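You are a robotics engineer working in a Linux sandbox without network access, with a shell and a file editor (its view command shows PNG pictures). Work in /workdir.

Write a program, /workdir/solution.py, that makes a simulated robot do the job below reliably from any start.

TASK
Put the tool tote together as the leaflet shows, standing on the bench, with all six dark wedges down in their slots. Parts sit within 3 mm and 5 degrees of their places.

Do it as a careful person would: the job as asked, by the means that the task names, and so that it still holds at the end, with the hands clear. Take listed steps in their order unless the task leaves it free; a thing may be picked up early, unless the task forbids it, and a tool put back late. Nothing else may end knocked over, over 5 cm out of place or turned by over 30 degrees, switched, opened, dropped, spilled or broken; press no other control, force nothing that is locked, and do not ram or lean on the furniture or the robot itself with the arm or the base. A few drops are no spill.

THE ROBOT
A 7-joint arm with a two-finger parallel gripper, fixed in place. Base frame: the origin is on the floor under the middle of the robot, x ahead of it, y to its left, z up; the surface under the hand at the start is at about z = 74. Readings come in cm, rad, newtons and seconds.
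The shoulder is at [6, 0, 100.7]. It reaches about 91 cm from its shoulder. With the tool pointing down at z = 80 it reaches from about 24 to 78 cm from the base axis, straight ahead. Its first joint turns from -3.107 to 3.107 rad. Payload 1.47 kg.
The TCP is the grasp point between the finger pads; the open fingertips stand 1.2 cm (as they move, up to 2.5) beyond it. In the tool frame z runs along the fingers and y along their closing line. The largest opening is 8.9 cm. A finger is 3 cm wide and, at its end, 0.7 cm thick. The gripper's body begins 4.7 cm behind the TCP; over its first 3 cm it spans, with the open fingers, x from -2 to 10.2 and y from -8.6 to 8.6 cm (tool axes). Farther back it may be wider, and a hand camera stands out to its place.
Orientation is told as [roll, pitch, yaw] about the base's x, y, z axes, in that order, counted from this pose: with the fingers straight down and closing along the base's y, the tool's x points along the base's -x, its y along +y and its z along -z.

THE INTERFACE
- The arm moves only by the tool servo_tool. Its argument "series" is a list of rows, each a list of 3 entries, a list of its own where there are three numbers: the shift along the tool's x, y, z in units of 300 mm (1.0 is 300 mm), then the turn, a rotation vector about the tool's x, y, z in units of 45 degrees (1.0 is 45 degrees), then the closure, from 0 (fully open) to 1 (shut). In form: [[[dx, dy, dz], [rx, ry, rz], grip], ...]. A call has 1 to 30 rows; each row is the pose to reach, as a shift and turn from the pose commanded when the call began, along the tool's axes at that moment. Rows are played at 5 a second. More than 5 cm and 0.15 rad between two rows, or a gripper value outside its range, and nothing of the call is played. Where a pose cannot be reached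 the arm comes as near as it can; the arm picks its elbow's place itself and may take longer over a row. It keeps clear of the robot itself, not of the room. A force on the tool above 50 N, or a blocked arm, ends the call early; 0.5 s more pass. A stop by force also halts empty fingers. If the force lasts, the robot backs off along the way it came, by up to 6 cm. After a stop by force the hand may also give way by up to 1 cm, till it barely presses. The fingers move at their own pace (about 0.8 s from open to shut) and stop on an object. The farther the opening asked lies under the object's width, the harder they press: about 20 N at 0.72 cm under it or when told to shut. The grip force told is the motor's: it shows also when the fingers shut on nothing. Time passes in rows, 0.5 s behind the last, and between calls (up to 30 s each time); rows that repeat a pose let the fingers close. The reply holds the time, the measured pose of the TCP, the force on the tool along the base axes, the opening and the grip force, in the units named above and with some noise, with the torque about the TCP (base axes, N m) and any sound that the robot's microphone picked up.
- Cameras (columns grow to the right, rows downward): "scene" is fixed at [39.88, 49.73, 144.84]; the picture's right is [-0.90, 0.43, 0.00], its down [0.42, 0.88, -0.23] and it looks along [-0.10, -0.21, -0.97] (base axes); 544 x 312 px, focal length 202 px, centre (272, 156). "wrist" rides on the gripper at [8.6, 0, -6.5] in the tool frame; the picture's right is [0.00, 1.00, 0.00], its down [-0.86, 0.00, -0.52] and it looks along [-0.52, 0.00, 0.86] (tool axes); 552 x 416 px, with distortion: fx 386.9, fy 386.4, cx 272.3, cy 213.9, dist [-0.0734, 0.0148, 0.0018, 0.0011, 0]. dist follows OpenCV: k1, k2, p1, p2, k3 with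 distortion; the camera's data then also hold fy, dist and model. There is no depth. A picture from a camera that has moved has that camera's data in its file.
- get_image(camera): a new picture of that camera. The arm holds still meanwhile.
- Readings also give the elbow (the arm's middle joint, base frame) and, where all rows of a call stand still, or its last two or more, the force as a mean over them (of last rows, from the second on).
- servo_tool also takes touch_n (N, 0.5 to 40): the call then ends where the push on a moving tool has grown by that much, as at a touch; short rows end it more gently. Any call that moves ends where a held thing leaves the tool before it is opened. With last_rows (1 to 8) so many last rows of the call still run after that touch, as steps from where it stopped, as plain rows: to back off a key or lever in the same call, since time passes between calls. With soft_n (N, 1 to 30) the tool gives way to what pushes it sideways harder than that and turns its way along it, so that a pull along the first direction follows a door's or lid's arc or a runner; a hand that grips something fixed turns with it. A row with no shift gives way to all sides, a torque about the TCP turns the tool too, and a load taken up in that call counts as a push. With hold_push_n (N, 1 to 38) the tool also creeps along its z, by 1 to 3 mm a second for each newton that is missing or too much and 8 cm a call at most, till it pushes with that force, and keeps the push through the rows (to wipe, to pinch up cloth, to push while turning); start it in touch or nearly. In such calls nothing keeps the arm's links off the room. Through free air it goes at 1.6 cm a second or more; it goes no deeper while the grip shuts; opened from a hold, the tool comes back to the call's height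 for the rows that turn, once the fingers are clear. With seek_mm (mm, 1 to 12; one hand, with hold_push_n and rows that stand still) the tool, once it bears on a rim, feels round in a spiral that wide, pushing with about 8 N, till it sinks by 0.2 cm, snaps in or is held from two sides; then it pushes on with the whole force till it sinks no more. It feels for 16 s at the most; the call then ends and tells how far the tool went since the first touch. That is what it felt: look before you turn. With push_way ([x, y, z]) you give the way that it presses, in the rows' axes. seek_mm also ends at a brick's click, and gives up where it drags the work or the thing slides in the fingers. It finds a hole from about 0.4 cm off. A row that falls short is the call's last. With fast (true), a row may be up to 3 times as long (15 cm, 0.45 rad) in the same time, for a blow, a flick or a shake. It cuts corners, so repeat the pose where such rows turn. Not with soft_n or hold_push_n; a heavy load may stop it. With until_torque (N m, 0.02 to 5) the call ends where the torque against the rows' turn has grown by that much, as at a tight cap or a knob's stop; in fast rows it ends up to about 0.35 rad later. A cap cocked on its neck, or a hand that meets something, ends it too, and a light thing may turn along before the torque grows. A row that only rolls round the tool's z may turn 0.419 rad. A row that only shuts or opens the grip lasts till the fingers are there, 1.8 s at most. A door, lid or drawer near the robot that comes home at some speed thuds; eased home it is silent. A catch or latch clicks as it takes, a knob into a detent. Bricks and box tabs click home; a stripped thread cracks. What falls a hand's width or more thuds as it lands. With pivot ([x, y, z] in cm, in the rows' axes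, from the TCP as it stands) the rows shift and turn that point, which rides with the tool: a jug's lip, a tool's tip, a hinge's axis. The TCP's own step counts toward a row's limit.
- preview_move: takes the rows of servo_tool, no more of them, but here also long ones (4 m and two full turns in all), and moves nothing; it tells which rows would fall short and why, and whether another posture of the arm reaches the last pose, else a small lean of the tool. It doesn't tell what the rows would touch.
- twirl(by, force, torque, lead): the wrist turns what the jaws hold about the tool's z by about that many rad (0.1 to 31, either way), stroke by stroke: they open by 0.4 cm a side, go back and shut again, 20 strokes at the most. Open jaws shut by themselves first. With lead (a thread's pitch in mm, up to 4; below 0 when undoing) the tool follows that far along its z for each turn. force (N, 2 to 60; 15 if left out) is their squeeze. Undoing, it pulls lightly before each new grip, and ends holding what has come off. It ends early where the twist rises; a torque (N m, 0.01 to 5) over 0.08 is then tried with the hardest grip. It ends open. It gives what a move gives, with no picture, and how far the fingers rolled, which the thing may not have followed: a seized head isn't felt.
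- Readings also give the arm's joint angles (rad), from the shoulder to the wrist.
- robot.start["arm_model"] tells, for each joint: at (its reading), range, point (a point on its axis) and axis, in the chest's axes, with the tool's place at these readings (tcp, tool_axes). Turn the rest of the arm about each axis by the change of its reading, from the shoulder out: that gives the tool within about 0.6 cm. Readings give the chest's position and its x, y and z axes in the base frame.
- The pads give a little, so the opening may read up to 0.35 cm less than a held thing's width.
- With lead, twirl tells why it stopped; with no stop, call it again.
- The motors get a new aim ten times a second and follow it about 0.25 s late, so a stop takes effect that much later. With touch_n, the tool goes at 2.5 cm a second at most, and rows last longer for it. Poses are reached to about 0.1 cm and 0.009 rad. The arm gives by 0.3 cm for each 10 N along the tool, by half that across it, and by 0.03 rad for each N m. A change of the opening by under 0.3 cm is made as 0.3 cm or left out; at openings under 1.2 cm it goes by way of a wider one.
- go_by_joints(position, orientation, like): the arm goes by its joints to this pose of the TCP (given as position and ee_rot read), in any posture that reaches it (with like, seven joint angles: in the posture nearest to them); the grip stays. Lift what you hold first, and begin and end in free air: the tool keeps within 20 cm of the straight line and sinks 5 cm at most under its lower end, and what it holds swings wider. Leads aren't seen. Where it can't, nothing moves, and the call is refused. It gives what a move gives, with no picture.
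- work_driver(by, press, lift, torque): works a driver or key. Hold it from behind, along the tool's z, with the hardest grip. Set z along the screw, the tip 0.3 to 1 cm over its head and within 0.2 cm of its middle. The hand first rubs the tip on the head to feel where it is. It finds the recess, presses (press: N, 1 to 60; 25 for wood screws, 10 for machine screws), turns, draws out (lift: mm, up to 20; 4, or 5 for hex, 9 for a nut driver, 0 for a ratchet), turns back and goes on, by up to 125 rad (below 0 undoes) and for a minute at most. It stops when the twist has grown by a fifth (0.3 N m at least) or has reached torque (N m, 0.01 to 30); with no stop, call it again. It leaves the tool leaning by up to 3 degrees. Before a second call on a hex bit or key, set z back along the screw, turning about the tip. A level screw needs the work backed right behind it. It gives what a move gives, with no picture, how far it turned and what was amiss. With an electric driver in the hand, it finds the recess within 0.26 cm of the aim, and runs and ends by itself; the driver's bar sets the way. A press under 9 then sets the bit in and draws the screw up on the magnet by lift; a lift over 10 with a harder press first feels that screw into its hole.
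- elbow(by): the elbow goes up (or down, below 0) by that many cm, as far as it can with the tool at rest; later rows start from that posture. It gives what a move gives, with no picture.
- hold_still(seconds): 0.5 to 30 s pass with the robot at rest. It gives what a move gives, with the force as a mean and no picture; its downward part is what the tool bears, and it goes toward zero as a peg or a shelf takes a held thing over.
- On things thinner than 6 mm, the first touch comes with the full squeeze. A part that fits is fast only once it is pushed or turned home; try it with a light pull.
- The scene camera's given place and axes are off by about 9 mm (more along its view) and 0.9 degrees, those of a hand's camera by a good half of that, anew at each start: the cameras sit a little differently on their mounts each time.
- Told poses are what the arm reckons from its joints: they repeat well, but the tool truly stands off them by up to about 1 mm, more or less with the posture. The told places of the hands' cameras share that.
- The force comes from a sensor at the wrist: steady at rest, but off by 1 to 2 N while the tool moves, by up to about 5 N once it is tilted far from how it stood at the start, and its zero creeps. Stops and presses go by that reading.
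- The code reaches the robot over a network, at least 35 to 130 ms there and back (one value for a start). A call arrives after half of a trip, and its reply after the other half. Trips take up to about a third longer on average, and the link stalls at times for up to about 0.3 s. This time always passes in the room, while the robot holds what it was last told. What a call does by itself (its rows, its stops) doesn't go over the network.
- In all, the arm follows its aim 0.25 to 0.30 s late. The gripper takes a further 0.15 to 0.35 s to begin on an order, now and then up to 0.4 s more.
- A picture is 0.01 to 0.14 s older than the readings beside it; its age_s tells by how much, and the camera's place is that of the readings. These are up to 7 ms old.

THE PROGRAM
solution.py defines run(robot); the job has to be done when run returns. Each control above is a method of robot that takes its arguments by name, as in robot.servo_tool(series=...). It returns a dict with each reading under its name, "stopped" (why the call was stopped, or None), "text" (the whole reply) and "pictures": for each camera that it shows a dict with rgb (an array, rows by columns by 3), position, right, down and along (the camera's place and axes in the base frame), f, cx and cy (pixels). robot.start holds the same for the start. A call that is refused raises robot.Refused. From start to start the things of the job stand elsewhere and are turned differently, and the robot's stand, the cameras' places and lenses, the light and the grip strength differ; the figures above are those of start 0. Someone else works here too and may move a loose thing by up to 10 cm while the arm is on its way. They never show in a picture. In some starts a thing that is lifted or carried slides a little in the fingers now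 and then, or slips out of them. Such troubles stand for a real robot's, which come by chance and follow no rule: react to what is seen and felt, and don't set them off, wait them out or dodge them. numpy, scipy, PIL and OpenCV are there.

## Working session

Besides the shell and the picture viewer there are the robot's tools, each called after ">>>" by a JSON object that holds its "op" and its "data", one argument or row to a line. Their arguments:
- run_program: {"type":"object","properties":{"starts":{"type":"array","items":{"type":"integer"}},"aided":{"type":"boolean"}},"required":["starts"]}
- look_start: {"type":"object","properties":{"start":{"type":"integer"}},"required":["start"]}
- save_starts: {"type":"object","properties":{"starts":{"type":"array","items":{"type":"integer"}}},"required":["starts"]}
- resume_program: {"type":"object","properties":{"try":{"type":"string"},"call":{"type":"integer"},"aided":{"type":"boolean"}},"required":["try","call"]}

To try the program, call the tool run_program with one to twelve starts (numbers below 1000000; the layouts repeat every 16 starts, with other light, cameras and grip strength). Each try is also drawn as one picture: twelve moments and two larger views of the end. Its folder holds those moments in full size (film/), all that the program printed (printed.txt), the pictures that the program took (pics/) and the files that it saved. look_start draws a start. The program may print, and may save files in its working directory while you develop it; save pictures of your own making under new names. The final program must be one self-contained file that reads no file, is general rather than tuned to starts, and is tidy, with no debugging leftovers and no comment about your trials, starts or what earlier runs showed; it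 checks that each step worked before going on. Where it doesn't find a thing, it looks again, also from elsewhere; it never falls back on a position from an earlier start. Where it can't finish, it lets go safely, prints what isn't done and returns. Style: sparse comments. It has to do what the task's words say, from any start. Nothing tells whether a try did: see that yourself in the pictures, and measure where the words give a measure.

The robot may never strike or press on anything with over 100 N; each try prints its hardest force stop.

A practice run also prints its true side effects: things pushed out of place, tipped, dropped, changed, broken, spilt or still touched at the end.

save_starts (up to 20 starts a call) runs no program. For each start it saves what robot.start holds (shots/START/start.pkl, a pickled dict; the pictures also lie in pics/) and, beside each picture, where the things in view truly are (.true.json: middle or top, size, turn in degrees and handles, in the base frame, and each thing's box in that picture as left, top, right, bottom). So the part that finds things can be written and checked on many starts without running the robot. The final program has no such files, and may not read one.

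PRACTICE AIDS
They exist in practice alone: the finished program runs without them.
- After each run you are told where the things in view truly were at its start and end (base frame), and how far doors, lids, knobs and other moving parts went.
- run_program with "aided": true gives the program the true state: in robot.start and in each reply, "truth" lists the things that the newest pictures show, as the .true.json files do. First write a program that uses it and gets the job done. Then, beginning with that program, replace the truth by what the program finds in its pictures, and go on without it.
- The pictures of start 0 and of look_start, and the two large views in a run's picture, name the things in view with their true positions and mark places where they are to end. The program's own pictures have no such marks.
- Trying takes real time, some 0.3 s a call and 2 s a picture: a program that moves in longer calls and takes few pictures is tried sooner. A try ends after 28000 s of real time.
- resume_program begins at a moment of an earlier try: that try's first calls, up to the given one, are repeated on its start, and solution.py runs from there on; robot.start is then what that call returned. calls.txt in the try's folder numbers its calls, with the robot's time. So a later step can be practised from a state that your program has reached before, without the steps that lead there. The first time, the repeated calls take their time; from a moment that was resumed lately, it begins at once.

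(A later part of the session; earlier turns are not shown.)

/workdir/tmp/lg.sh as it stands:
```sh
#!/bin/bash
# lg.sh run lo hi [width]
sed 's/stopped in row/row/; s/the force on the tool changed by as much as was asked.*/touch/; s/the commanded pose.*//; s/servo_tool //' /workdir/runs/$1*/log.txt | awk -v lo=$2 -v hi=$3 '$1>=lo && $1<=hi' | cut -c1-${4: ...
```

```bash
cd /workdir; for s in 309 310 312 314; do echo == $s; cat runs/045_start$s/printed.txt | cut -c1-200 | head -30; done
```

```text
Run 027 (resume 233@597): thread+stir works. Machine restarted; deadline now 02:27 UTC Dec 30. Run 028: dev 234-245
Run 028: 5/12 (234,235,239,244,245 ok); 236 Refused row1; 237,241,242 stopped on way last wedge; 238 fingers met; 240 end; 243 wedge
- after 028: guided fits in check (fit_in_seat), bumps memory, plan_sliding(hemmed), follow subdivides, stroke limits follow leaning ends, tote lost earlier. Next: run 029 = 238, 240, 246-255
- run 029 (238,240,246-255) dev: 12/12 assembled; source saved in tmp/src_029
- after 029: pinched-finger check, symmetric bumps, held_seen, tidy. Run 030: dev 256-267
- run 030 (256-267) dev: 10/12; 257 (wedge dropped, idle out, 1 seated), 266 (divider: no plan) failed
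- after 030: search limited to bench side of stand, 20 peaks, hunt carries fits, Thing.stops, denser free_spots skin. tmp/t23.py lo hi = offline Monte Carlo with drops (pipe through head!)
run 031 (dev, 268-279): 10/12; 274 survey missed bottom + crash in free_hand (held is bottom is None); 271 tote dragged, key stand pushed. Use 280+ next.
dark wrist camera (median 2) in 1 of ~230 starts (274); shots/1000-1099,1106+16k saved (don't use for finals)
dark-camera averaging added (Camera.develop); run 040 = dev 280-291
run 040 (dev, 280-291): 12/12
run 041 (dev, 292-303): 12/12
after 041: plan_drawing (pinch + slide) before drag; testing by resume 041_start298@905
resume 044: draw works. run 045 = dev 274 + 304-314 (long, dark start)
== 309
Trying again: the end slipped out.
Trying again: things have moved.
Trying again: the end cannot be moved.
Trying again: the end cannot be moved.
Trying again: the tote has moved.
The tote is assembled.
seated 13 cpu 350
== 310
Trying again: the wedge slipped out.
Trying again: the wedge slipped out.
Trying again: the divider sticks.
Trying again: the tote has moved.
The tote is assembled.
seated 13 cpu 252
== 312
Trying again: the handle bar slipped out.
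Trying again: the wedge slipped out.
Trying again: the side has slid in the fingers.
Trying again: the side has slid in the fingers.
The tote is assembled.
seated 13 cpu 426
== 314
Trying again: the divider sticks.
Trying again: things have moved.
The tote is assembled.
seated 13 cpu 209
```

View /workdir/tmp/v.png

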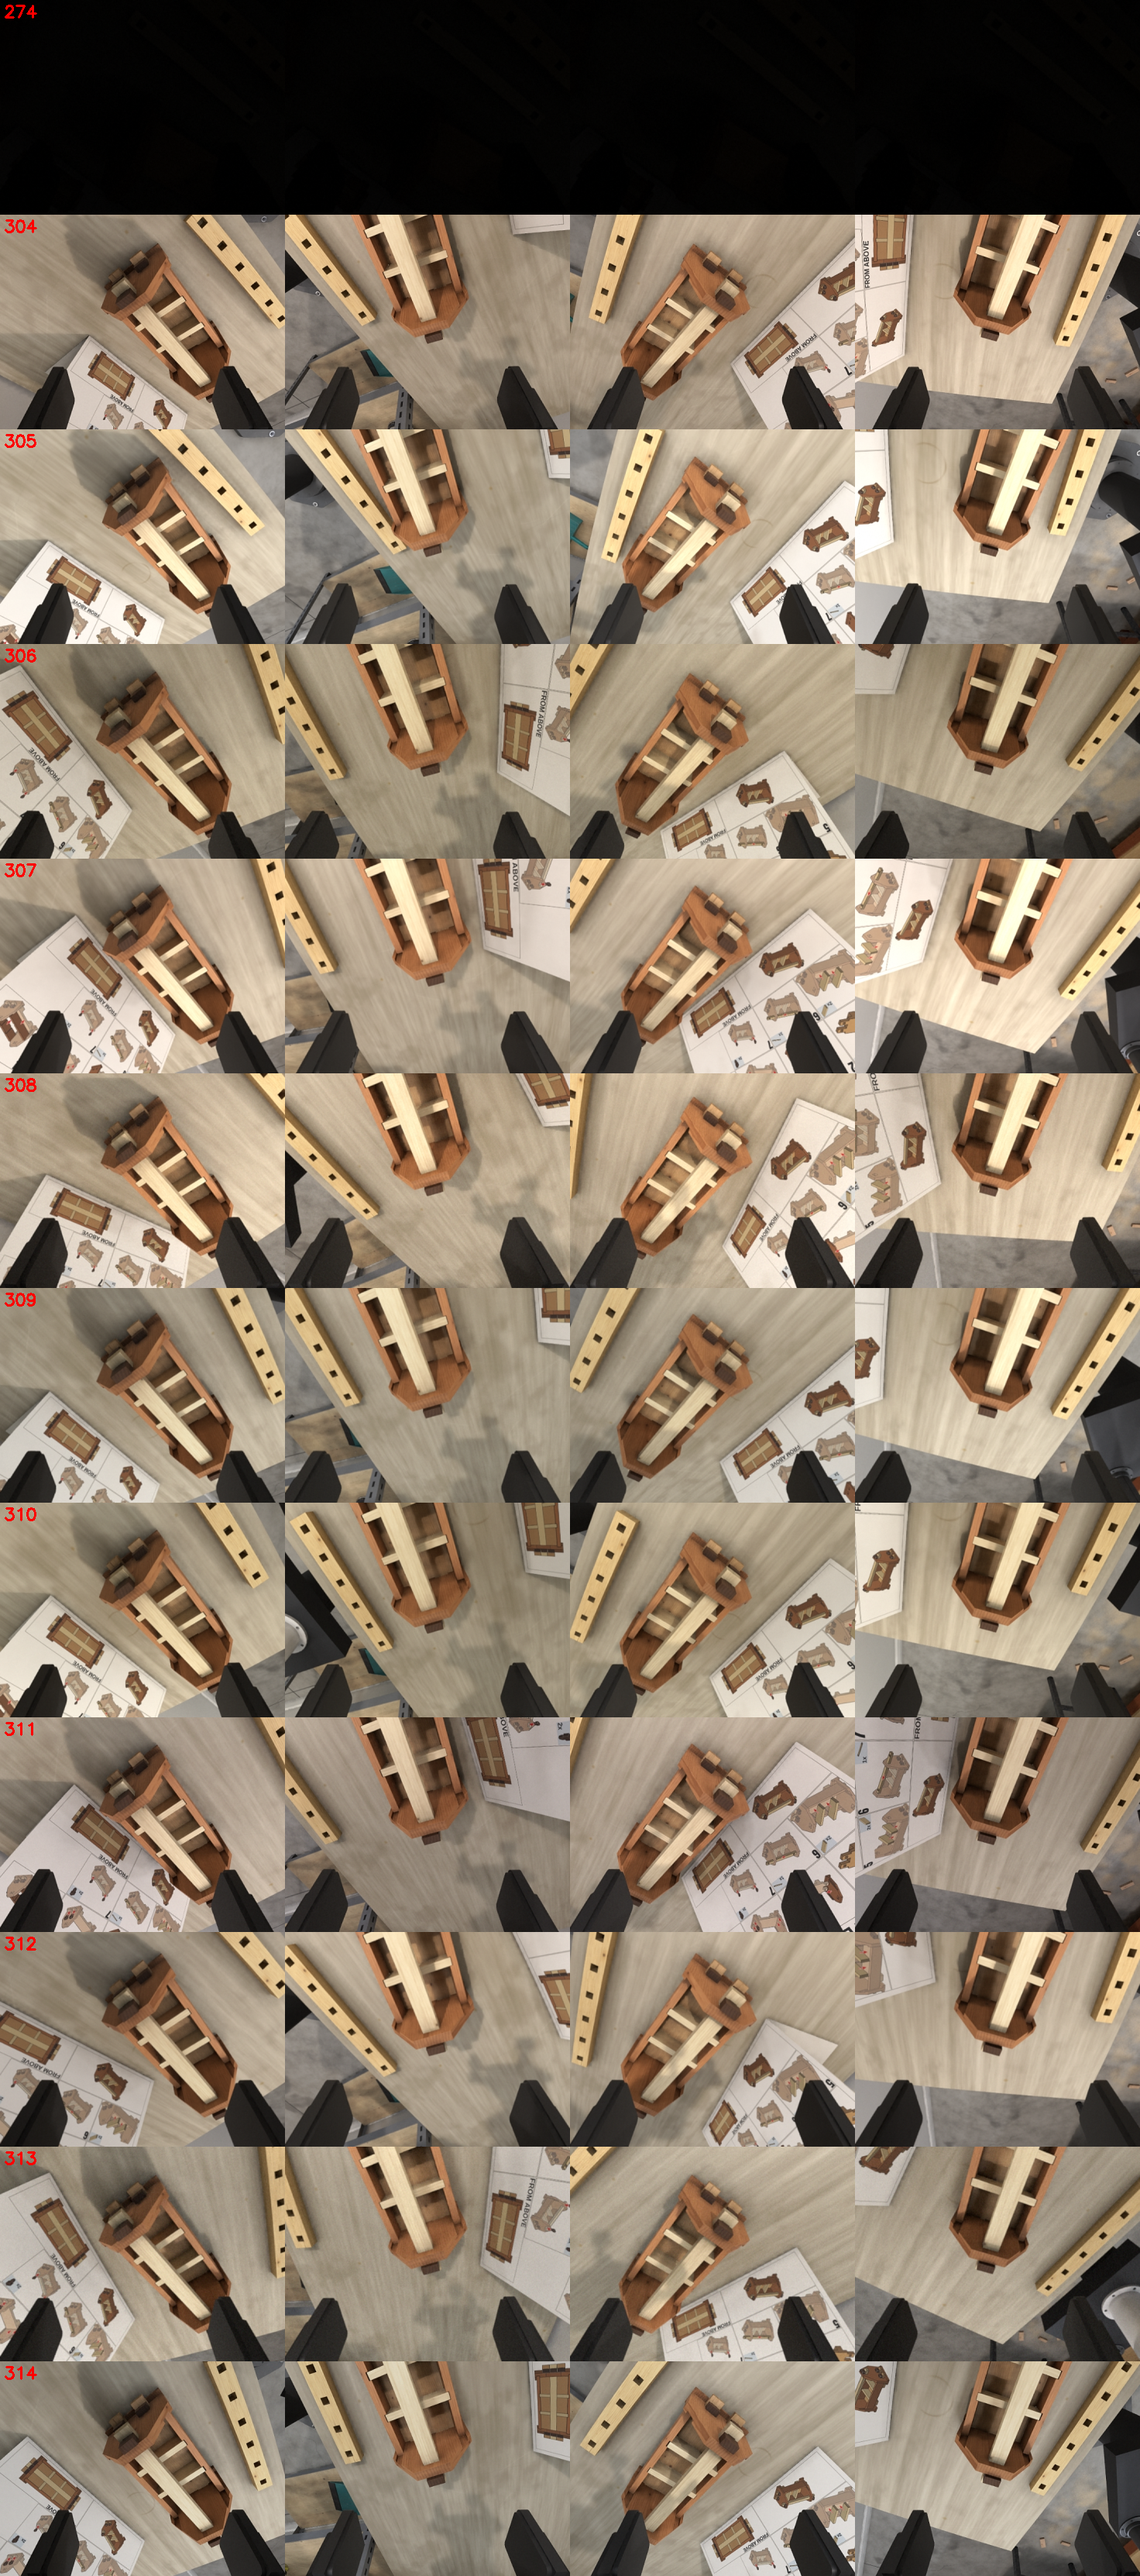

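```bash
cd /workdir; for s in 309 310 314; do echo == $s; grep -n -i "trouble\|sticks\|cannot\|has moved" runs/045_start$s/log.txt | cut -c1-160 | head; done; wc -l src/*.py
```

```text
== 309
63: 159 TROUBLE the end slipped out
96: 227 TROUBLE things have moved
117: 258 TROUBLE the end cannot be moved
120: 258 TROUBLE the end cannot be moved
243: 499 TROUBLE the tote has moved
== 310
131: 310 TROUBLE the wedge slipped out
143: 329 TROUBLE the wedge slipped out
269: 602 TROUBLE the divider sticks
283: 625 TROUBLE the tote has moved
== 314
246: 565 TROUBLE the divider sticks
371: 776 TROUBLE things have moved
   268 src/10_geom.py
   434 src/20_vision.py
   189 src/30_arm.py
   267 src/40_bench.py
   339 src/45_lookout.py
   479 src/50_plan.py
   571 src/60_job.py
    74 src/x_base.py
  2621 total
```

```bash
cd /workdir; bash tmp/lg.sh 045_start310 575 640 200; echo; bash tmp/lg.sh 045_start314 540 590 200
```

```text
 577   creep False steps 4 of 0.4 F [-0.3, 0.4, -0.3, -0.5, 1.6]
 583   creep True steps 5 of 0.54 F [-0.7, -0.7, -0.8, -0.7, -0.0, 0.1]
 585 look held 0.84/125 d[-0.03, -0.01, 0.13] r[-0.002, -0.003, 0.0] left 3.77 miss [[-0.5, 0.5, -0.1], [0.1, 0.5, 0.1]] rot [-0.002, 0.001, 0.005] tote 0.77/342 [47.02, 6.07, 73.9]  
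 585 advance 0.3
 586   ! row 4: touch
 589 look held 0.87/128 d[-0.03, -0.01, -0.03] r[-0.003, -0.003, 0.001] left 4.02 miss [[-0.2, 0.5, -0.1], [0.2, 0.5, 0.1]] rot [-0.002, 0.003, 0.004] tote 0.83/348 [47.05, 6.05, 73.9]  
 590   ! row 4: touch
 593 look held 0.87/128 d[-0.03, -0.01, -0.05] r[-0.002, -0.003, 0.0] left 3.99 miss [[-0.5, 0.3, 0.2], [-0.1, 0.3, -0.2]] rot [0.004, -0.005, 0.004] tote 0.81/364 [47.08, 6.03, 73.89]  
 594   ! row 4: touch
 597 look held 0.88/128 d[-0.03, -0.01, -0.1] r[-0.003, -0.003, 0.001] left 4.02 miss [[-0.7, -0.6, -0.1], [-0.5, -0.6, 0.1]] rot [-0.002, 0.003, 0.002] tote 0.82/348 [47.05, 6.04, 73.87]  
 598   ! row 5: touch
 601 look held 0.87/128 d[-0.03, -0.01, -0.24] r[-0.002, -0.003, 0.001] left 4.16 miss [[-0.3, -0.4, -0.1], [-0.2, -0.4, 0.1]] rot [-0.002, -0.003, 0.001] tote 0.80/365 [47.04, 6.04, 73.89]  
 601 withdraw
 602 TROUBLE the divider sticks
 603 look held 0.90/128 d[-0.03, -0.01, -0.24] r[-0.002, -0.003, 0.0] left 4.90 miss [[-0.9, -0.7, -0.1], [-0.9, -0.7, 0.1]] rot [-0.001, -0.004, 0.0] tote 0.77/391 [47.06, 6.05, 73.88]  
 603 set_down
 603   route low 47 1 top 13.1
 608 look held 0.92/128 d[-0.03, -0.01, 0.04] r[-0.003, -0.003, -0.0] left -1.96 miss [[-201.8, -35.6, 0.2], [-199.3, -35.6, -0.2]] rot [0.004, -0.01, 0.023] tote 0.48/7 [47.06, 6.05, 73.77]  
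 612   creep False steps 2 of 2.5 F [1.6, 1.8, 3.9]
 615 look  tote 0.76/76 [46.93, 6.13, 73.79]  
 615 == next divider done 8 clock 1185.8 cpu 114
 615 take divider [49.9, -17.5, 75.8] G [-0.0, 0.0, 2.85] tilt 0.0 w 1.2 goal 0.0
 618 look  tote 0.01/48 [46.93, 6.13, 73.77]  
 621 look held 0.81/126 d[-0.11, 0.01, -0.03] r[0.0, -0.003, -0.0] tote 0.00/0 [46.93, 6.13, 73.77]  
 621   opening 1.2
 621   route low 45 4 top 13.4
 625 look held 0.81/126 d[-0.11, 0.01, -0.04] r[-0.0, -0.003, -0.001] left 7.73 miss [[5.4, -6.1, -0.1], [5.6, -6.1, 0.1]] rot [-0.002, 0.005, 0.002] tote 0.08/437 [46.93, 6.13, 73.77]  ['bottom']
 625 TROUBLE the tote has moved
 626 look held 0.80/126 d[-0.11, 0.01, -0.04] r[-0.0, -0.003, -0.001] left 7.74 miss [[5.3, -6.6, -0.1], [5.5, -6.6, 0.1]] rot [-0.002, 0.005, 0.002] tote 0.08/436 [46.93, 6.13, 73.77]  ['bottom']
 628 look held 0.81/126 d[-0.11, 0.01, -0.05] r[0.0, -0.003, -0.0] left 19.77 miss [[6.0, -6.1, -0.1], [6.2, -6.1, 0.1]] rot [-0.002, 0.004, 0.002] tote 0.11/505 [46.93, 6.13, 73.77]  ['bottom']
 628 from above False [46.49, 10.19, 73.77]
 628 set_down
 628   route low 31 5 top 22.6
 633 look held 0.79/126 d[-0.11, -0.01, -0.05] r[0.0, -0.003, -0.001] left -1.55 miss [[-32.2, -183.1, -0.1], [-139.7, -82.8, 0.1]] rot [-0.004, -0.0, -1.516] tote 0.06/35 [46.49, 10.19, 73.77]  ['bot
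 640   creep False steps 5 of 2.5 F [-1.2, -1.2, -1.3, -1.2, -1.2, -0.1]

 540 look held 0.88/65 d[0.16, 0.01, -0.0] r[0.001, 0.004, -0.0] left 4.56 miss [[-0.2, -1.9, -3.2], [-0.2, -1.8, 3.3]] rot [-0.06, 0.002, 0.0] tote 0.81/371 [39.82, 39.67, 73.87]  
 547   creep True steps 6 of 0.62 F [-0.4, -0.4, -0.6, -0.4, -0.4, -0.6, -0.4]
 552   creep False steps 4 of 0.4 F [0.1, 0.0, -0.0, 0.9, 2.6]
 558   creep True steps 5 of 0.54 F [-0.2, -0.2, 0.9, 1.1, 0.9, 1.0]
 560 look held 0.93/64 d[0.16, 0.0, -0.02] r[0.001, 0.004, -0.0] left 3.87 miss [[0.3, -0.5, -0.0], [-0.2, -0.5, 0.0]] rot [-0.001, -0.002, -0.004] tote 0.83/346 [39.7, 39.52, 73.83]  
 560 advance 0.3
 561   ! row 9: touch
 564 look held 0.90/57 d[-0.17, -0.01, -0.3] r[-0.0, 0.141, -0.002] left 2.82 miss [[0.4, -2.8, -7.1], [-0.1, -1.9, 7.4]] rot [-0.136, -0.0, -0.005] tote 0.89/293 [39.67, 39.43, 73.84]  
 564 withdraw
 565 TROUBLE the divider sticks
 566 look held 0.87/61 d[-0.17, -0.01, -0.32] r[-0.001, 0.141, -0.002] left 5.66 miss [[0.7, -2.8, -7.2], [-0.5, -1.8, 7.5]] rot [-0.138, 0.001, -0.011] tote 0.77/406 [39.65, 39.43, 73.81]  
 567   ! row 10: touch
 570 == next divider done 8 clock 1023.9 cpu 108
 570 find divider [36.8, 41.5, 83.0]
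 579   cand [(0.91, 114, [36.9, 41.6, 79.9], [0.0, 0.0, 1.0]), (0.91, 114, [36.9, 41.6, 79.9], [0.0, 0.0, 1.0]), (0.39, 166, [36.2, 41.7, 81.4], [0.3, -0.0, 1.0])] cpu 110
 579   found [36.9, 41.6, 79.9] up [0.0, 0.0, 1.0]
 579 check True False [-0.0, 0.0, 0.0] [-0.0, -0.0, 0.0]
 579 check True False [0.0, -0.0, 0.0] [-0.0, 0.0, -0.0]
 579 take divider [36.9, 41.6, 79.9] G [-0.0, 0.0, 2.85] tilt 0.0 w 1.2 goal 0.0
 583 look  tote 0.79/422 [39.75, 39.44, 73.88]  
 586 look held 0.90/31 d[0.07, 0.0, -0.03] r[0.0, 0.002, -0.001] tote 0.85/200 [39.7, 39.42, 73.84]  
 586   opening 1.2
 586 advance 0.3
 588   creep False steps 1 of 0.7 F [-0.2, 2.0]
```

```bash
cd /workdir; cat src/60_job.py
```

```text
# ---------------------------------------------------------------- handling

# Offsets to try in turn where a part does not enter: the way it can slide in the fingers, and square to that.
NUDGES = 0.06 * np.array([(0, 0), (0, 0), (1, 0), (-1, 0), (0, 0.8), (0, -0.8), (2, 0), (-2, 0),
                          (0, 0), (3, 0), (-3, 0), (1, 0.8), (-1, -0.8), (1, -0.8), (-1, 0.8)])
LAG = np.repeat([0.1, 0.009], 3)


class Handler(Planner):
    """Takes things, sets them down and fits them."""

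    def __init__(self, robot):
        super().__init__(robot)
        self.entered, self.fallen, self.taken_hold = None, False, None

    def take(self, plan):
        """Grips the thing as planned, after a last look at it."""
        arm, thing = self.arm, plan.thing
        thing.T = thought = thing.T @ plan.twin
        self.travel(thing.T @ plan.grip @ shift(0, 0, -HOVER), plan.width + SPARE)
        self.look_at(thing)
        if any(other.lost for other in self.things) or thing.shape.apart(thing.T, thought) > 0.8:
            raise Trouble('things have moved')
        grip = thing.T @ plan.grip
        if not self.go([grip @ shift(0, 0, -k) for k in (4.5, 3.5, 2.7, 2, 1.4, 0.9, 0.5, 0.2, 0)], touch_n=6):
            if norm(arm.T[:3, 3] - grip[:3, 3]) > 0.3:
                arm.move(grip @ shift(0, 0, -HOVER))
                self.bumps.append(grip)
                thing.lost = True
                raise Trouble('the fingers met something')
            arm.move(shift(0.1 * Z) @ arm.T)
        arm.set_opening(0)
        self.width = plan.width
        if not -0.5 < arm.opening - plan.width < 0.25:
            self.let_go()
            self.bumps.append(grip)
            thing.lost = True
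            raise Trouble(f'no grip on the {thing.shape.name}')
        self.held, self.fallen, thing.sought = thing, abs(thing.T[2, 2]) < 0.9, False
        self.hold = self.first_hold = between_pads(inv(arm.measured) @ thing.T, inv(plan.G))
        self.look(just_taken=True)
        self.taken_hold = self.hold

    def let_go(self):
        arm, self.held = self.arm, None
        arm.set_opening(self.width + SPARE)
        arm.follow([arm.T @ shift(0, 0, -k) for k in (0.4, 1, 2, 3, 4.5, HOVER)])

    def creep(self, way, length, most):
        """Goes on by single millimetres till the push reaches `most`. Tells whether it went all the way."""
        rest = self.arm.force()
        for _ in range(max(1, round(length / 0.1))):
            if not self.go([shift(0.1 * way) @ self.arm.T] * 4) or (rest - self.arm.felt) @ way > most:
                return False
        return True

    def set_down(self, T):
        self.travel(shift(2.5 * Z) @ T @ inv(self.hold))
        self.look()
        over = shift(1.6 * Z) @ T @ inv(self.hold)
        self.go(line(self.arm.T, over, 0.4, 0.05) + line(over, shift(-1.1 * Z) @ over, 0.25), touch_n=4)
        self.creep(-Z, 2.5, 0.6)
        thing = self.held
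        self.let_go()
        thing.T = T
        thing.stops += (thing.middle[:2],)
        self.look_at(thing)
        if thing.shape is SIDE and self.fallen and abs(T[2, 2]) > 0.9:  # which face has the grooves shows best now
            thing.lost = True

    def slide(self, T):
        """Slides the held thing over the bench."""
        self.go(line(self.arm.T, T @ inv(self.hold), 0.3), touch_n=8)
        self.let_go()
        self.look()

    def drag(self, thing):
        """Draws a thing that cannot be gripped into the open with the shut fingertips."""
        arm, poses = self.arm, self.plan_dragging(thing)
        if poses is None:
            raise Trouble(f'the {thing.shape.name} cannot be moved')
        self.travel(poses[0] @ shift(0, 0, -4), 0)
        self.go(line(arm.T, shift(0.4 * Z) @ poses[0], 0.4), touch_n=4)
        self.creep(-Z, 1.4, 3)
        step = shift(poses[1][:3, 3] - poses[0][:3, 3])
        self.go(line(arm.T, step @ arm.T, 0.3), touch_n=8)
        self.go(line(arm.T, arm.T @ shift(0, 0, -4)))
        thing.T, thing.lost = step @ thing.T, True

    def aim(self, seat, left):
        """Where the held part is to stand before a gate."""
        way, closing = self.way_out(seat), self.arm.T[:3, 1]
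        sliding = unit(np.cross(way, Z if seat.shape is END else closing))
        main, other = NUDGES[seat.misses % len(NUDGES)] * (2.5 if seat.shape is WEDGE else 1)
        if seat.rise:
            main, other = 2 * other, main
        offset = main * sliding + other * np.cross(way, sliding) * (seat.shape is not END)
        if seat.shape is SIDE:
            offset -= 0.02 * self.bottom.T[:3, :3] @ seat.aside  # the groove's inner wall guides it, the outer does not
        return shift(offset) @ self.place_of(seat, left) @ seat.stance

    def pivoting(self, seat, dip, swing=0.0):
        """A turn of the bar in its first hole."""
        hole = carry(self.place_of(seat), 10.7 * seat.way + 0.8 * Z)
        return spin_about(hole, dip * np.cross(self.way_out(seat), Z) + swing * Z)

    def confirm(self, seat):
        """Makes sure that the last look showed nothing against going on with the held part."""
        thing = self.held
        slid = not self.held_seen or (seat.rise and thing.shape.apart(self.hold, self.taken_hold) > 1.3)
        if slid and thing is not self.entered and self.depth_left(seat, thing.T) < seat.start + seat.rise:
            self.withdraw(seat, seat.start + seat.rise)
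        if self.bottom.lost or slid:
            raise Trouble(f'the {thing.shape.name} has slid in the fingers' if slid else 'the tote has moved')

    def align(self, seat, gate):
        """Brings the held part square before a gate. Returns how far it is from it.

        The servo comes to rest up to half a millimetre off, anew after each small detour;
        so it makes detours until the picture shows the part in line.
        """
        arm, thing, R = self.arm, self.held, self.bottom.T[:3, :3]
        way, aside = R @ seat.way, R @ seat.aside
        leads = [-14 * seat.way + 0.8 * Z] if seat.shape is HANDLE else seat.leads
        across = np.eye(3) - np.outer(way, way) - (np.outer(Z, Z) if seat.shape is END else 0)
        slack = np.where(seat.aside, 1, 2 if seat.rise else 1) * (3 if seat.shape is WEDGE else 1)
        errors = [np.zeros(6)]
        for k in range(7):
            lag = np.clip(np.mean(errors[1:] or errors, 0), -LAG, LAG)
            goal = self.aim(seat, gate + 0.28) @ inv(self.hold) @ shift(-lag[:3]) @ spin(-lag[3:])
            if gate == seat.gates[0]:
                detour = shift(0.9 * way + 0.35 * (aside + np.cross(way, aside))) @ goal @ spin([0.025] * 3)
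            else:
                detour = shift(0.4 * way) @ self.pivoting(seat, 0.025, 0.025) @ goal
            if seat.shape is END:
                goal = shift(0.2 * Z) @ goal
            back = shift(0.4 * way) @ arm.T
            self.go([back] + line(back, detour, 0.5) + [detour] + line(detour, goal, 0.4) + [goal])
            if seat.shape is END:
                self.creep(-Z, 0.7, 1.5)
            commanded, view = arm.T, self.look()
            self.bottom.lost |= not self.tote_seen
            self.confirm(seat)
            off = inv(commanded) @ view.tool
            errors.append(np.r_[off[:3, 3], rotvec(off)])
            left = self.depth_left(seat, thing.T) - seat.rise / 2
            wanted = self.aim(seat, left)
            miss = carry(thing.T, leads) - carry(wanted, leads)
            if seat.shape is END:  # it stands on the bench, whatever height the picture suggests
                rays = carry(wanted, leads) - view.T[:3, 3]
                miss -= rays * miss[:, 2:] / rays[:, 2:]
            miss, skew = (np.abs(miss @ across @ R) / slack).max(), norm(rotvec(inv(wanted) @ thing.T)) / slack.min()
            if max(miss / 0.03, skew / 0.007) < 1 + 0.18 * k:
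                break
        return left - gate

    def heel_and_toe(self, seat, gap):
        """Lowers a board's heel into its groove, moves it up to the groove's floor, and brings the toe in as well."""
        along = unit(np.subtract(*carry(self.held.T, seat.leads)) * [1, 1, 0])
        if not self.creep(-Z, gap + 0.6 * seat.rise, 1.2):
            return False
        self.creep(along, 0.3 if seat.shape is SIDE else 0.4, 1.0)
        if not self.creep(-Z, 0.9 * seat.rise, 1.5 if seat.shape is SIDE else 3):
            return False
        T = self.held.T
        level = shift(-0.1 * along) @ T @ spin_about(seat.leads[1], -rotvec(seat.stance)) @ inv(T)
        return self.go(line(self.arm.T, level @ self.arm.T, 0.3, 0.015))

    def withdraw(self, seat, left):
        """Draws the held part straight back till its leads have this much left."""
        way, thing = self.way_out(seat), self.held
        depths = (carry(thing.T, seat.leads) - carry(self.place_of(seat), seat.leads)) @ way
        least = self.depth_left(seat, thing.T) if seat.shape is HANDLE else depths.min()
        self.go(line(self.arm.T, shift(max(0.2, left - least) * way) @ self.arm.T, 0.3), touch_n=12)

    def enter(self, seat, gate):
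        thing = self.held
        for _ in range(4 if seat.rise else 7):
            gap = self.align(seat, gate)
            if seat.rise:
                free = self.heel_and_toe(seat, gap)
            else:
                depth, most = {END: (0.8, 6), WEDGE: (0.4, 5), HANDLE: (0.4, 2)}[seat.shape]
                free = self.creep(-self.way_out(seat), max(gap, 0) + depth, most)
            self.look()
            inside = gate - self.depth_left(seat, thing.T)
            if free and (inside > 0.08 and self.astray(seat, thing.T) < 0.35 if seat.rise else inside > 0.18):
                seat.misses, self.entered = 0, thing
                return
            seat.misses += 1
            self.withdraw(seat, gate + 0.6)
        raise Trouble(f'the {seat.shape.name} does not enter')

    def pass_ledge(self, seat):
        """Brings a side past the tops of its grooves' outer walls, which begin lower than the inner ones."""
        arm, thing = self.arm, self.held
        for nudge in 0.03, 0.08, 0.05, 0.13:
            start = shift(-nudge * self.bottom.T[:3, :3] @ seat.aside) @ self.place_of(seat, 8.2) @ inv(thing.T) @ arm.T
            self.go(line(arm.T, start, 0.25, 0.02) + [start] + line(start, shift(-1.2 * Z) @ start, 0.2), touch_n=5)
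            self.look()
            if self.astray(seat, thing.T) < 0.25 and self.depth_left(seat, thing.T) < 7.3:
                return
            self.withdraw(seat, 8.2)

    def advance(self, seat, left):
        """Slides the held part along its way till this much is left; draws it out again where it sticks."""
        arm, thing, stride, snags = self.arm, self.held, 2.0, 0
        way, now = self.way_out(seat), self.depth_left(seat, thing.T)
        while now > left + 0.15:
            if snags > 3 or self.bottom.lost or self.astray(seat, thing.T) > 0.45:
                self.withdraw(seat, seat.start)
                self.entered = None
                raise Trouble(f'the {seat.shape.name} sticks')
            step, start = min(now - left, stride), self.place_of(seat, now) @ inv(self.hold) if snags else arm.T
            if not self.go(line(arm.T, start, 0.3) + line(start, shift(-step * way) @ start, 0.25), touch_n=7):
                self.go([shift(0.2 * way) @ arm.T] * 2)
            self.look()
            before, now = now, self.depth_left(seat, thing.T)
            stride, snags = (5.0, snags) if before - now > 0.5 * step else (1.0, snags + 1)

    def stir(self, T, way):
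        """Frees a bar that binds by small moves across its way."""
        sides = 0 * Z, np.cross(way, Z), np.cross(Z, way), Z, -Z, 0 * Z
        self.go([shift(0.15 * side) @ T for side in sides for _ in range(2)] + [T])

    def feed(self, seat, left):
        """Carries the bar on through the first end till this much is left, or the fingers come up to an end.

        An end that it rubs leans over and binds it: so it goes tip down, and gives way to the hole's walls.
        """
        arm, bar, way = self.arm, self.held, self.way_out(seat)
        rest, ease, snags = arm.force(), np.zeros(3), 0
        while True:
            now = self.depth_left(seat, bar.T)
            stride = min(3, now - left, self.stroke_from(seat, arm.T))
            if stride < 0.3:
                return
            if snags > 6 or self.bottom.lost:
                raise Trouble('the handle bar sticks')
            start, goal = (shift(ease) @ self.pivoting(seat, 0.03) @ self.place_of(seat, depth) @ inv(self.hold)
                           for depth in (now, now - stride))
            self.go(line(arm.T, start, 0.4) + line(start, goal, 0.25), touch_n=2.5)
            push = arm.force() - rest
            if abs(push[2]) > 1.5:
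                ease = np.clip(ease + 0.02 * push[2] * Z, -0.15, 0.15)
            if push @ way > 1.5:
                self.stir(shift(0.5 * way) @ arm.T, way)
            self.look()
            snags += self.depth_left(seat, bar.T) > now - 0.5

    def thread(self, seat, left):
        """Brings the bar's tip through the second end. Where it catches, the end leans away and holds the push."""
        arm, way = self.arm, self.way_out(seat)
        self.withdraw(seat, seat.gates[1] + 0.6)
        self.enter(seat, seat.gates[1])
        rest = arm.force()
        for _ in range(round((self.depth_left(seat, self.held.T) - left) / 0.1)):
            self.go([shift(-0.1 * way) @ arm.T] * 4)
            if (arm.felt - rest) @ way > 0.8:
                self.stir(arm.T, way)
                if (arm.felt - rest) @ way > 2:
                    break

    def insert(self, seat, until):
        thing = self.held
        if thing is not self.entered:
            for descend in False, True:
                self.travel(self.approach(seat) @ inv(self.hold), descend=descend)
                self.look()
                self.bottom.lost |= descend and not self.tote_seen
                self.confirm(seat)
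            home = self.place_of(seat, until) @ inv(self.hold)
            if not self.arm.solve(home)[1][0] or any(
                    hand_gap(part.shape, inv(home) @ part.T, self.width + 1, 0.2) < -0.05 for part in self.tote()):
                raise Trouble(f'the {seat.shape.name} has slid in the fingers')
            self.enter(seat, seat.gates[0])
        way = self.way_out(seat)
        if seat.shape is HANDLE:
            self.feed(seat, max(until, seat.gates[1] + 0.7))
            if until < seat.gates[1] and self.depth_left(seat, thing.T) < seat.gates[1] + 1.2:
                self.thread(seat, until)
        elif seat.shape is WEDGE:
            self.go(line(self.arm.T, shift((until + 0.3 - self.depth_left(seat, thing.T)) * Z) @ self.arm.T, 0.25),
                    touch_n=7)
            self.creep(-Z, until + 0.6, 2)
        else:
            if seat.shape is SIDE and self.depth_left(seat, thing.T) > 7.3:
                self.pass_ledge(seat)
            self.advance(seat, 0.3)
            self.creep(-way, 0.7, 5 if seat.shape is END else 2)
        self.leave(seat)

    def leave(self, seat):
        """Lets go of a part in its seat."""
        thing = self.held
        left = self.depth_left(seat, thing.T)
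        self.let_go()
        stays_short = seat.shape is HANDLE or (seat.shape is END and left > 0.5)
        self.check(seat, thing, [self.look()], left if stays_short else 0)

    def fit_in_seat(self, seat, thing, views, left):
        """Takes the thing to have this much depth left, unless the pictures clearly show otherwise."""
        shape, others = thing.shape, [other for other in self.things if other is not thing]
        expected, guided = self.place_of(seat, left), seat.way[2] > 0
        if shape is HANDLE:  # in one hole only, it hangs tip down or tail down
            guesses = [self.pivoting(seat, dip) @ expected for dip in (0.06, -0.09)]
        else:
            guesses = [self.place_of(seat, depth) for depth in np.arange(0, min(seat.gates[-1], 4.5) + 0.3, 0.4)]
        fits = [Fit([Thing(shape, T)], views, others, GUIDED if guided else ANYHOW / 10, spans=NEAR)
                for T in [expected, *guesses]]
        for spread, spans in (ANYHOW / 10, NEAR), (ANYHOW, WIDE):
            fit = Fit([thing], views, others, spread, spans=spans)
            if not guided or shape.apart(fit.T, self.place_of(seat, self.depth_left(seat, fit.T))) > 0.8:
                fits.append(fit)
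        fit, *rivals = (lengthwise(thing, fit, views, others) if shape is HANDLE else fit for fit in fits)
        if seat.rise and fit.score > 0.5:  # a board's long edges fit as well a little higher
            rivals = [rival for rival in rivals if shape.apart(rival.T, fit.T) > 1.2]
        return best_of([fit] + [rival for rival in rivals if rival.merit > 1.35 * fit.merit + 3
                                and (shape is HANDLE or rival.score > fit.score + 0.1)])

    def check(self, seat, thing, views, left=0.0, felt_home=False):
        """Sees where a thing sits that should have this much depth left, and counts it in if it is home."""
        fit = self.fit_in_seat(seat, thing, views, left)
        thing.T = fit.T
        if seat.shape is HANDLE and self.in_holes(seat, fit.T).all():
            thing.T = self.place_of(seat, self.depth_left(seat, fit.T))
            thing.T = Fit([thing], views, self.things, IN_HOLES, thing.T, NEAR).T
        thing.lost, seat.thing, thing.seat = fit.score < 0.27, None, None
        place, middle = self.place_of(seat), seat.shape.middle
        off = inv(place) @ thing.T
        miss = carry(off, middle) - middle
        if seat.way[2]:  # it cannot sink too far, and the hand tells its height better than a picture
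            miss[2] -= np.clip(miss[2], -0.5, 0.3 * felt_home)
        if not thing.lost and norm(rotvec(off)) < 0.08 and norm(miss) < (0.15 if seat.shape is HANDLE else 0.25):
            thing.T, seat.thing, thing.seat = place @ levelled(off, 0), thing, seat

    def press(self, seat, wedge):
        """Pushes a wedge that stands proud down with the shut fingertips, and feels where it ends."""
        arm = self.arm
        grips = (self.place_of(seat) @ grasps_of(WEDGE).G[i] for i, _, _ in self.seat_grips(seat, seat.short))
        grip = next((T for T in grips if self.hindrances([shift(k * Z) @ T for k in (1, 3, 4.6)], 0, self.tote())
                     in (set(), {wedge})), None)
        if grip is None:
            raise Trouble('a wedge is out of reach')
        over = shift(4.6 * Z) @ grip
        self.travel(over, 0)
        touched = not self.go(line(over, shift(0.4 * Z) @ grip, 0.15), touch_n=8)
        proud = max(0, hand(0)[0].gap(WEDGE, inv(arm.measured) @ self.place_of(seat)))
        self.go(line(arm.T, over) + line(over, over @ shift(0, 0, -2)), 4.0)
        wedge.T = self.place_of(seat, proud)
        self.check(seat, wedge, [self.look()], proud, touched and proud < 0.2)
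        wedge.lost |= not touched and not seat.thing

    def pushing_pose(self, seat, left):
        """A tool pose with the shut fingertips against the bar's tail when it is home, free from this far back."""
        way, tips = self.way_out(seat), np.concatenate(finger_blocks(0, -0.05)[::2])
        for lean, quarters in itertools.product((0, 0.25, -0.25), (1, 3, 0, 2)):
            outward = unit((self.bottom.T[:3, 3] + 14 * way - self.arm.shoulder) * [1, 1, 0])
            T = spin(lean * np.cross(outward, Z)) @ spin((heading(way) + quarters * QUARTER) * Z) @ DOWN
            corners = carry(T, tips)
            touching = carry(T, 2.4 * Z) * (1 - np.abs(Z)) - way * (way @ carry(T, 2.4 * Z) - (corners @ way).min())
            T = shift(carry(self.place_of(seat), 14 * seat.way + 0.35 * Z) - touching - corners[:, 2].min() * Z) @ T
            poses = np.array([shift(depth * way + rise * Z) @ T for depth, rise in ((0, 0), (left, 0), (left, 4))])
            if self.arm.solve(poses)[1].all() and self.room(poses[1], 0) > 0.2:
                return T
        raise Trouble('the handle bar is out of reach')

    def push(self, seat, bar):
        """Pushes the bar home by its tail with the shut fingers: held fast, it would bind in its two holes.

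        The fingers may touch it some way before their outline does; each stroke narrows down by how much.
        """
        arm, left, early = self.arm, self.depth_left(seat, bar.T), 0.9
        home = inv(self.place_of(seat)) @ self.pushing_pose(seat, left + 1.5)
        self.travel(shift(4 * Z) @ self.place_of(seat, left + 1.5) @ home, 0)
        self.travel(self.place_of(seat, left + 1.5) @ home)
        reached = np.inf
        for _ in range(6):
            expected = max(0, min(left, reached - early))
            bar.T = self.place_of(seat, expected)
            self.check(seat, bar, [self.look()], expected)
            left = self.depth_left(seat, bar.T)
            if left < 0.08 or bar.lost or self.bottom.lost or not self.in_holes(seat, bar.T).all():
                break
            seat.thing = bar.seat = None
            early = min(early, reached - left)
            self.go(line(arm.T, self.place_of(seat, early) @ home, 0.2), touch_n=2.5)
            reached = self.depth_left(seat, arm.measured @ inv(home))
            self.go(line(arm.T, shift(0.6 * self.way_out(seat)) @ arm.T, 0.3))
        seat.misses += not seat.thing
        self.go(line(arm.T, shift(4 * Z) @ arm.T))


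# ---------------------------------------------------------------- the job

class Job(Handler):
    def __init__(self, robot):
        super().__init__(robot)
        self.put_aside, self.target = [], None

    def move_aside(self, thing, waiting=()):
        """Sets the thing down in a free place: upright, or else on a face from which it can be stood upright."""
        if thing.shape is HANDLE and len(self.tote()) > 2 and self.engaged(self.steps[4][0], thing.T):
            raise Trouble('the handle bar is in the way')
        plan = self.plan_moving(thing, waiting)
        if not plan and len(self.tote()) == 1 and distance_between(thing, self.bottom) < 3:
            sliding = self.plan_sliding([thing])
            if sliding and not sliding.blockers & set(waiting):
                self.site = sliding.goal
                return self.carry_out(sliding, self.slide, [thing, *waiting])
        for other in set(waiting) & set(self.loose()) - {self.entered, *self.put_aside}:
            if not plan and distance_between(thing, other) < 8:
                self.put_aside.append(other)
                plan = self.plan_moving(other, self.loose())
        if not plan or plan.blockers & set(waiting):
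            plan = self.plan_drawing(thing)
            return self.carry_out(plan, self.slide) if plan else self.drag(thing)
        self.carry_out(plan, self.set_down, waiting)

    def choose(self, seats):
        """The best of these seats to fill next, and a plan for it."""
        options = []
        for seat in seats:
            for seat.way in (X, -X) if seat.shape is HANDLE else (seat.way,):
                plan = self.plan_fitting(seat, self.loose(seat.shape), seat.start)
                options += [(plan, seat, seat.way)] if plan else []
        if not options:
            return seats[0], None
        plan, seat, seat.way = min(options, key=lambda option: option[0].cost)
        return seat, plan

    def prepare(self):
        """Makes one move that is better made before the ends stand. Tells whether there was any."""
        if not list(self.good_sites(self.bottom.T[None], 0.5)):
            plan = self.plan_sliding()
            if plan:
                self.site = plan.goal
                self.carry_out(plan, self.slide)
                return True
        self.site = None
        for thing in self.loose():
            if (distance_between(thing, self.bottom) < 12 and thing.shape is not END and thing not in self.put_aside
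                    and not self.stays_at_hand(thing)):
                self.put_aside.append(thing)
                self.move_aside(thing)
                return True
        return False

    def carry_out(self, plan, then, waiting=()):
        """Takes the thing and goes on with it; but first clears away one thing that is in the way."""
        if plan.blockers:
            return self.move_aside(min(plan.blockers, key=lambda other: other.shape.radius), [plan.thing, *waiting])
        self.take(plan)
        then(plan.goal)

    def find_lost(self):
        """Finds a lost thing, and sees what else has been disturbed there. Tells whether any was lost."""
        thing = next((thing for thing in [self.bottom, *self.things] if thing.lost), None)
        if thing:
            views = self.find_again(thing, [self.place_of(seat, left) for seat in self.open_seats(thing.shape)
                                            for left in np.arange(0, min(seat.gates[-1], 4), 0.8)])
            self.review(views)
            self.check_seats(views)
        return thing is not None

    def do_next(self):
        for _ in range(5):
            if not self.find_lost():
                break
        self.skyline = self.relief(self.things, 7)
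        seats = self.open_seats()
        shape = seats[0].shape
        if not self.loose(shape):
            self.find_missing()
        if len(self.tote()) == 1 and self.prepare():
            return
        begun = [(seat, thing) for seat in seats for thing in self.loose(shape) if self.engaged(seat, thing.T)]
        seat, self.entered = begun[0] if begun else (None, None)
        if begun:
            if shape is HANDLE and self.depth_left(seat, self.entered.T) < 0:
                seat.way = -seat.way
            left = self.depth_left(seat, self.entered.T)
            if shape is WEDGE:
                return self.press(seat, self.entered)
            if shape is HANDLE and self.in_holes(seat, self.entered.T).all() and seat.misses % 4 < 3:
                return self.push(seat, self.entered)
            plan = self.plan_fitting(seat, [self.entered], max(left, seat.gates[1]) if shape is HANDLE else left)
            seat.misses += not plan
        else:
            seat, plan = self.choose(seats)
        if plan:
            self.target = seat
            self.carry_out(plan, functools.partial(self.insert, seat))
        elif self.loose(shape) and self.seat_grips(seat, seat.start) and not begun:
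            self.move_aside(min(self.loose(shape), key=lambda thing: -thing.T[2, 2]))
        else:
            raise Trouble(f'no {shape.name} can be brought to its place')

    def free_hand(self):
        """Leaves what is held in its seat if it has entered, else in a free place or right below."""
        thing, seat = self.held, self.target
        if thing and thing is self.bottom:
            self.let_go()
        elif thing and seat and seat.shape is thing.shape and (thing is self.entered or self.engaged(seat, thing.T)):
            self.leave(seat)
        elif thing:
            self.look()
            if self.bottom.lost:
                self.find_tote_from_above()
            spot = self.spot_for_held()
            if spot is not None:
                with contextlib.suppress(Trouble):
                    self.set_down(spot)
            if self.held:
                height = thing.corners[:, 2].min() - self.level
                self.go(line(self.arm.T, shift(-height * Z) @ self.arm.T, 0.3), touch_n=3)
                self.let_go()
                thing.lost = True

    def check_seats(self, views):
        """Reopens the seats whose parts are seen not to be in place. An end that is wedged cannot have left it."""
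        wedges = [seat.thing for seat in self.steps[1] if seat.thing]
        for thing in self.tote() if self.tote_seen else ():
            wedged = thing.shape is END and any(norm(wedge.middle - thing.middle) < 10 for wedge in wedges)
            fit = Fit([thing], views, self.things, IN_PLAY, spans=(2, 2))
            if thing.seat and not wedged and fit.count > 25 and (fit.score < 0.5 or thing.shape is HANDLE):
                self.check(thing.seat, thing, views)

    def inspect(self):
        frame = self.facing(self.bottom.T)
        views = [view for v, azimuth in ((-9, 0.9), (-9, -1.9), (9, -0.9), (9, 1.9))
                 for view in self.view(carry(frame, (0, v, 19)), 24, heading(frame[:, 0]) + azimuth)]
        self.track_tote(views)
        self.check_seats(views)
        self.find_lost()

    def assemble(self):
        most, idle, troubles = 1, 0, 0
        while self.open_seats() and idle < 24:
            try:
                self.free_hand()
                if troubles and troubles % 4 == 0:
                    troubles += 1
                    self.inspect()
                self.unrest = 0.3 * min(max(0, troubles - 1, idle - 10), 5)
                self.do_next()
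                if not self.open_seats():
                    self.inspect()
            except (Trouble, self.arm.robot.Refused) as trouble:
                troubles += 1
                print(f'Trying again: {trouble}.')
            idle += 1
            if len(self.tote()) > most:
                most, idle, troubles, self.put_aside = len(self.tote()), 0, 0, []

    def stand_clear(self):
        self.free_hand()
        self.rise(self.level + 32)


def run(robot):
    job = Job(robot)
    for steps in (job.survey, job.assemble), (job.stand_clear,):
        try:
            for step in steps:
                step()
        except (Trouble, robot.Refused) as trouble:
            print(f'Stopped: {trouble}.')
    missing = [seat.shape.name for step in job.steps for seat in step if not seat.thing]
    print('Not in place: ' + ', '.join(missing) if missing else 'The tote is assembled.')
```

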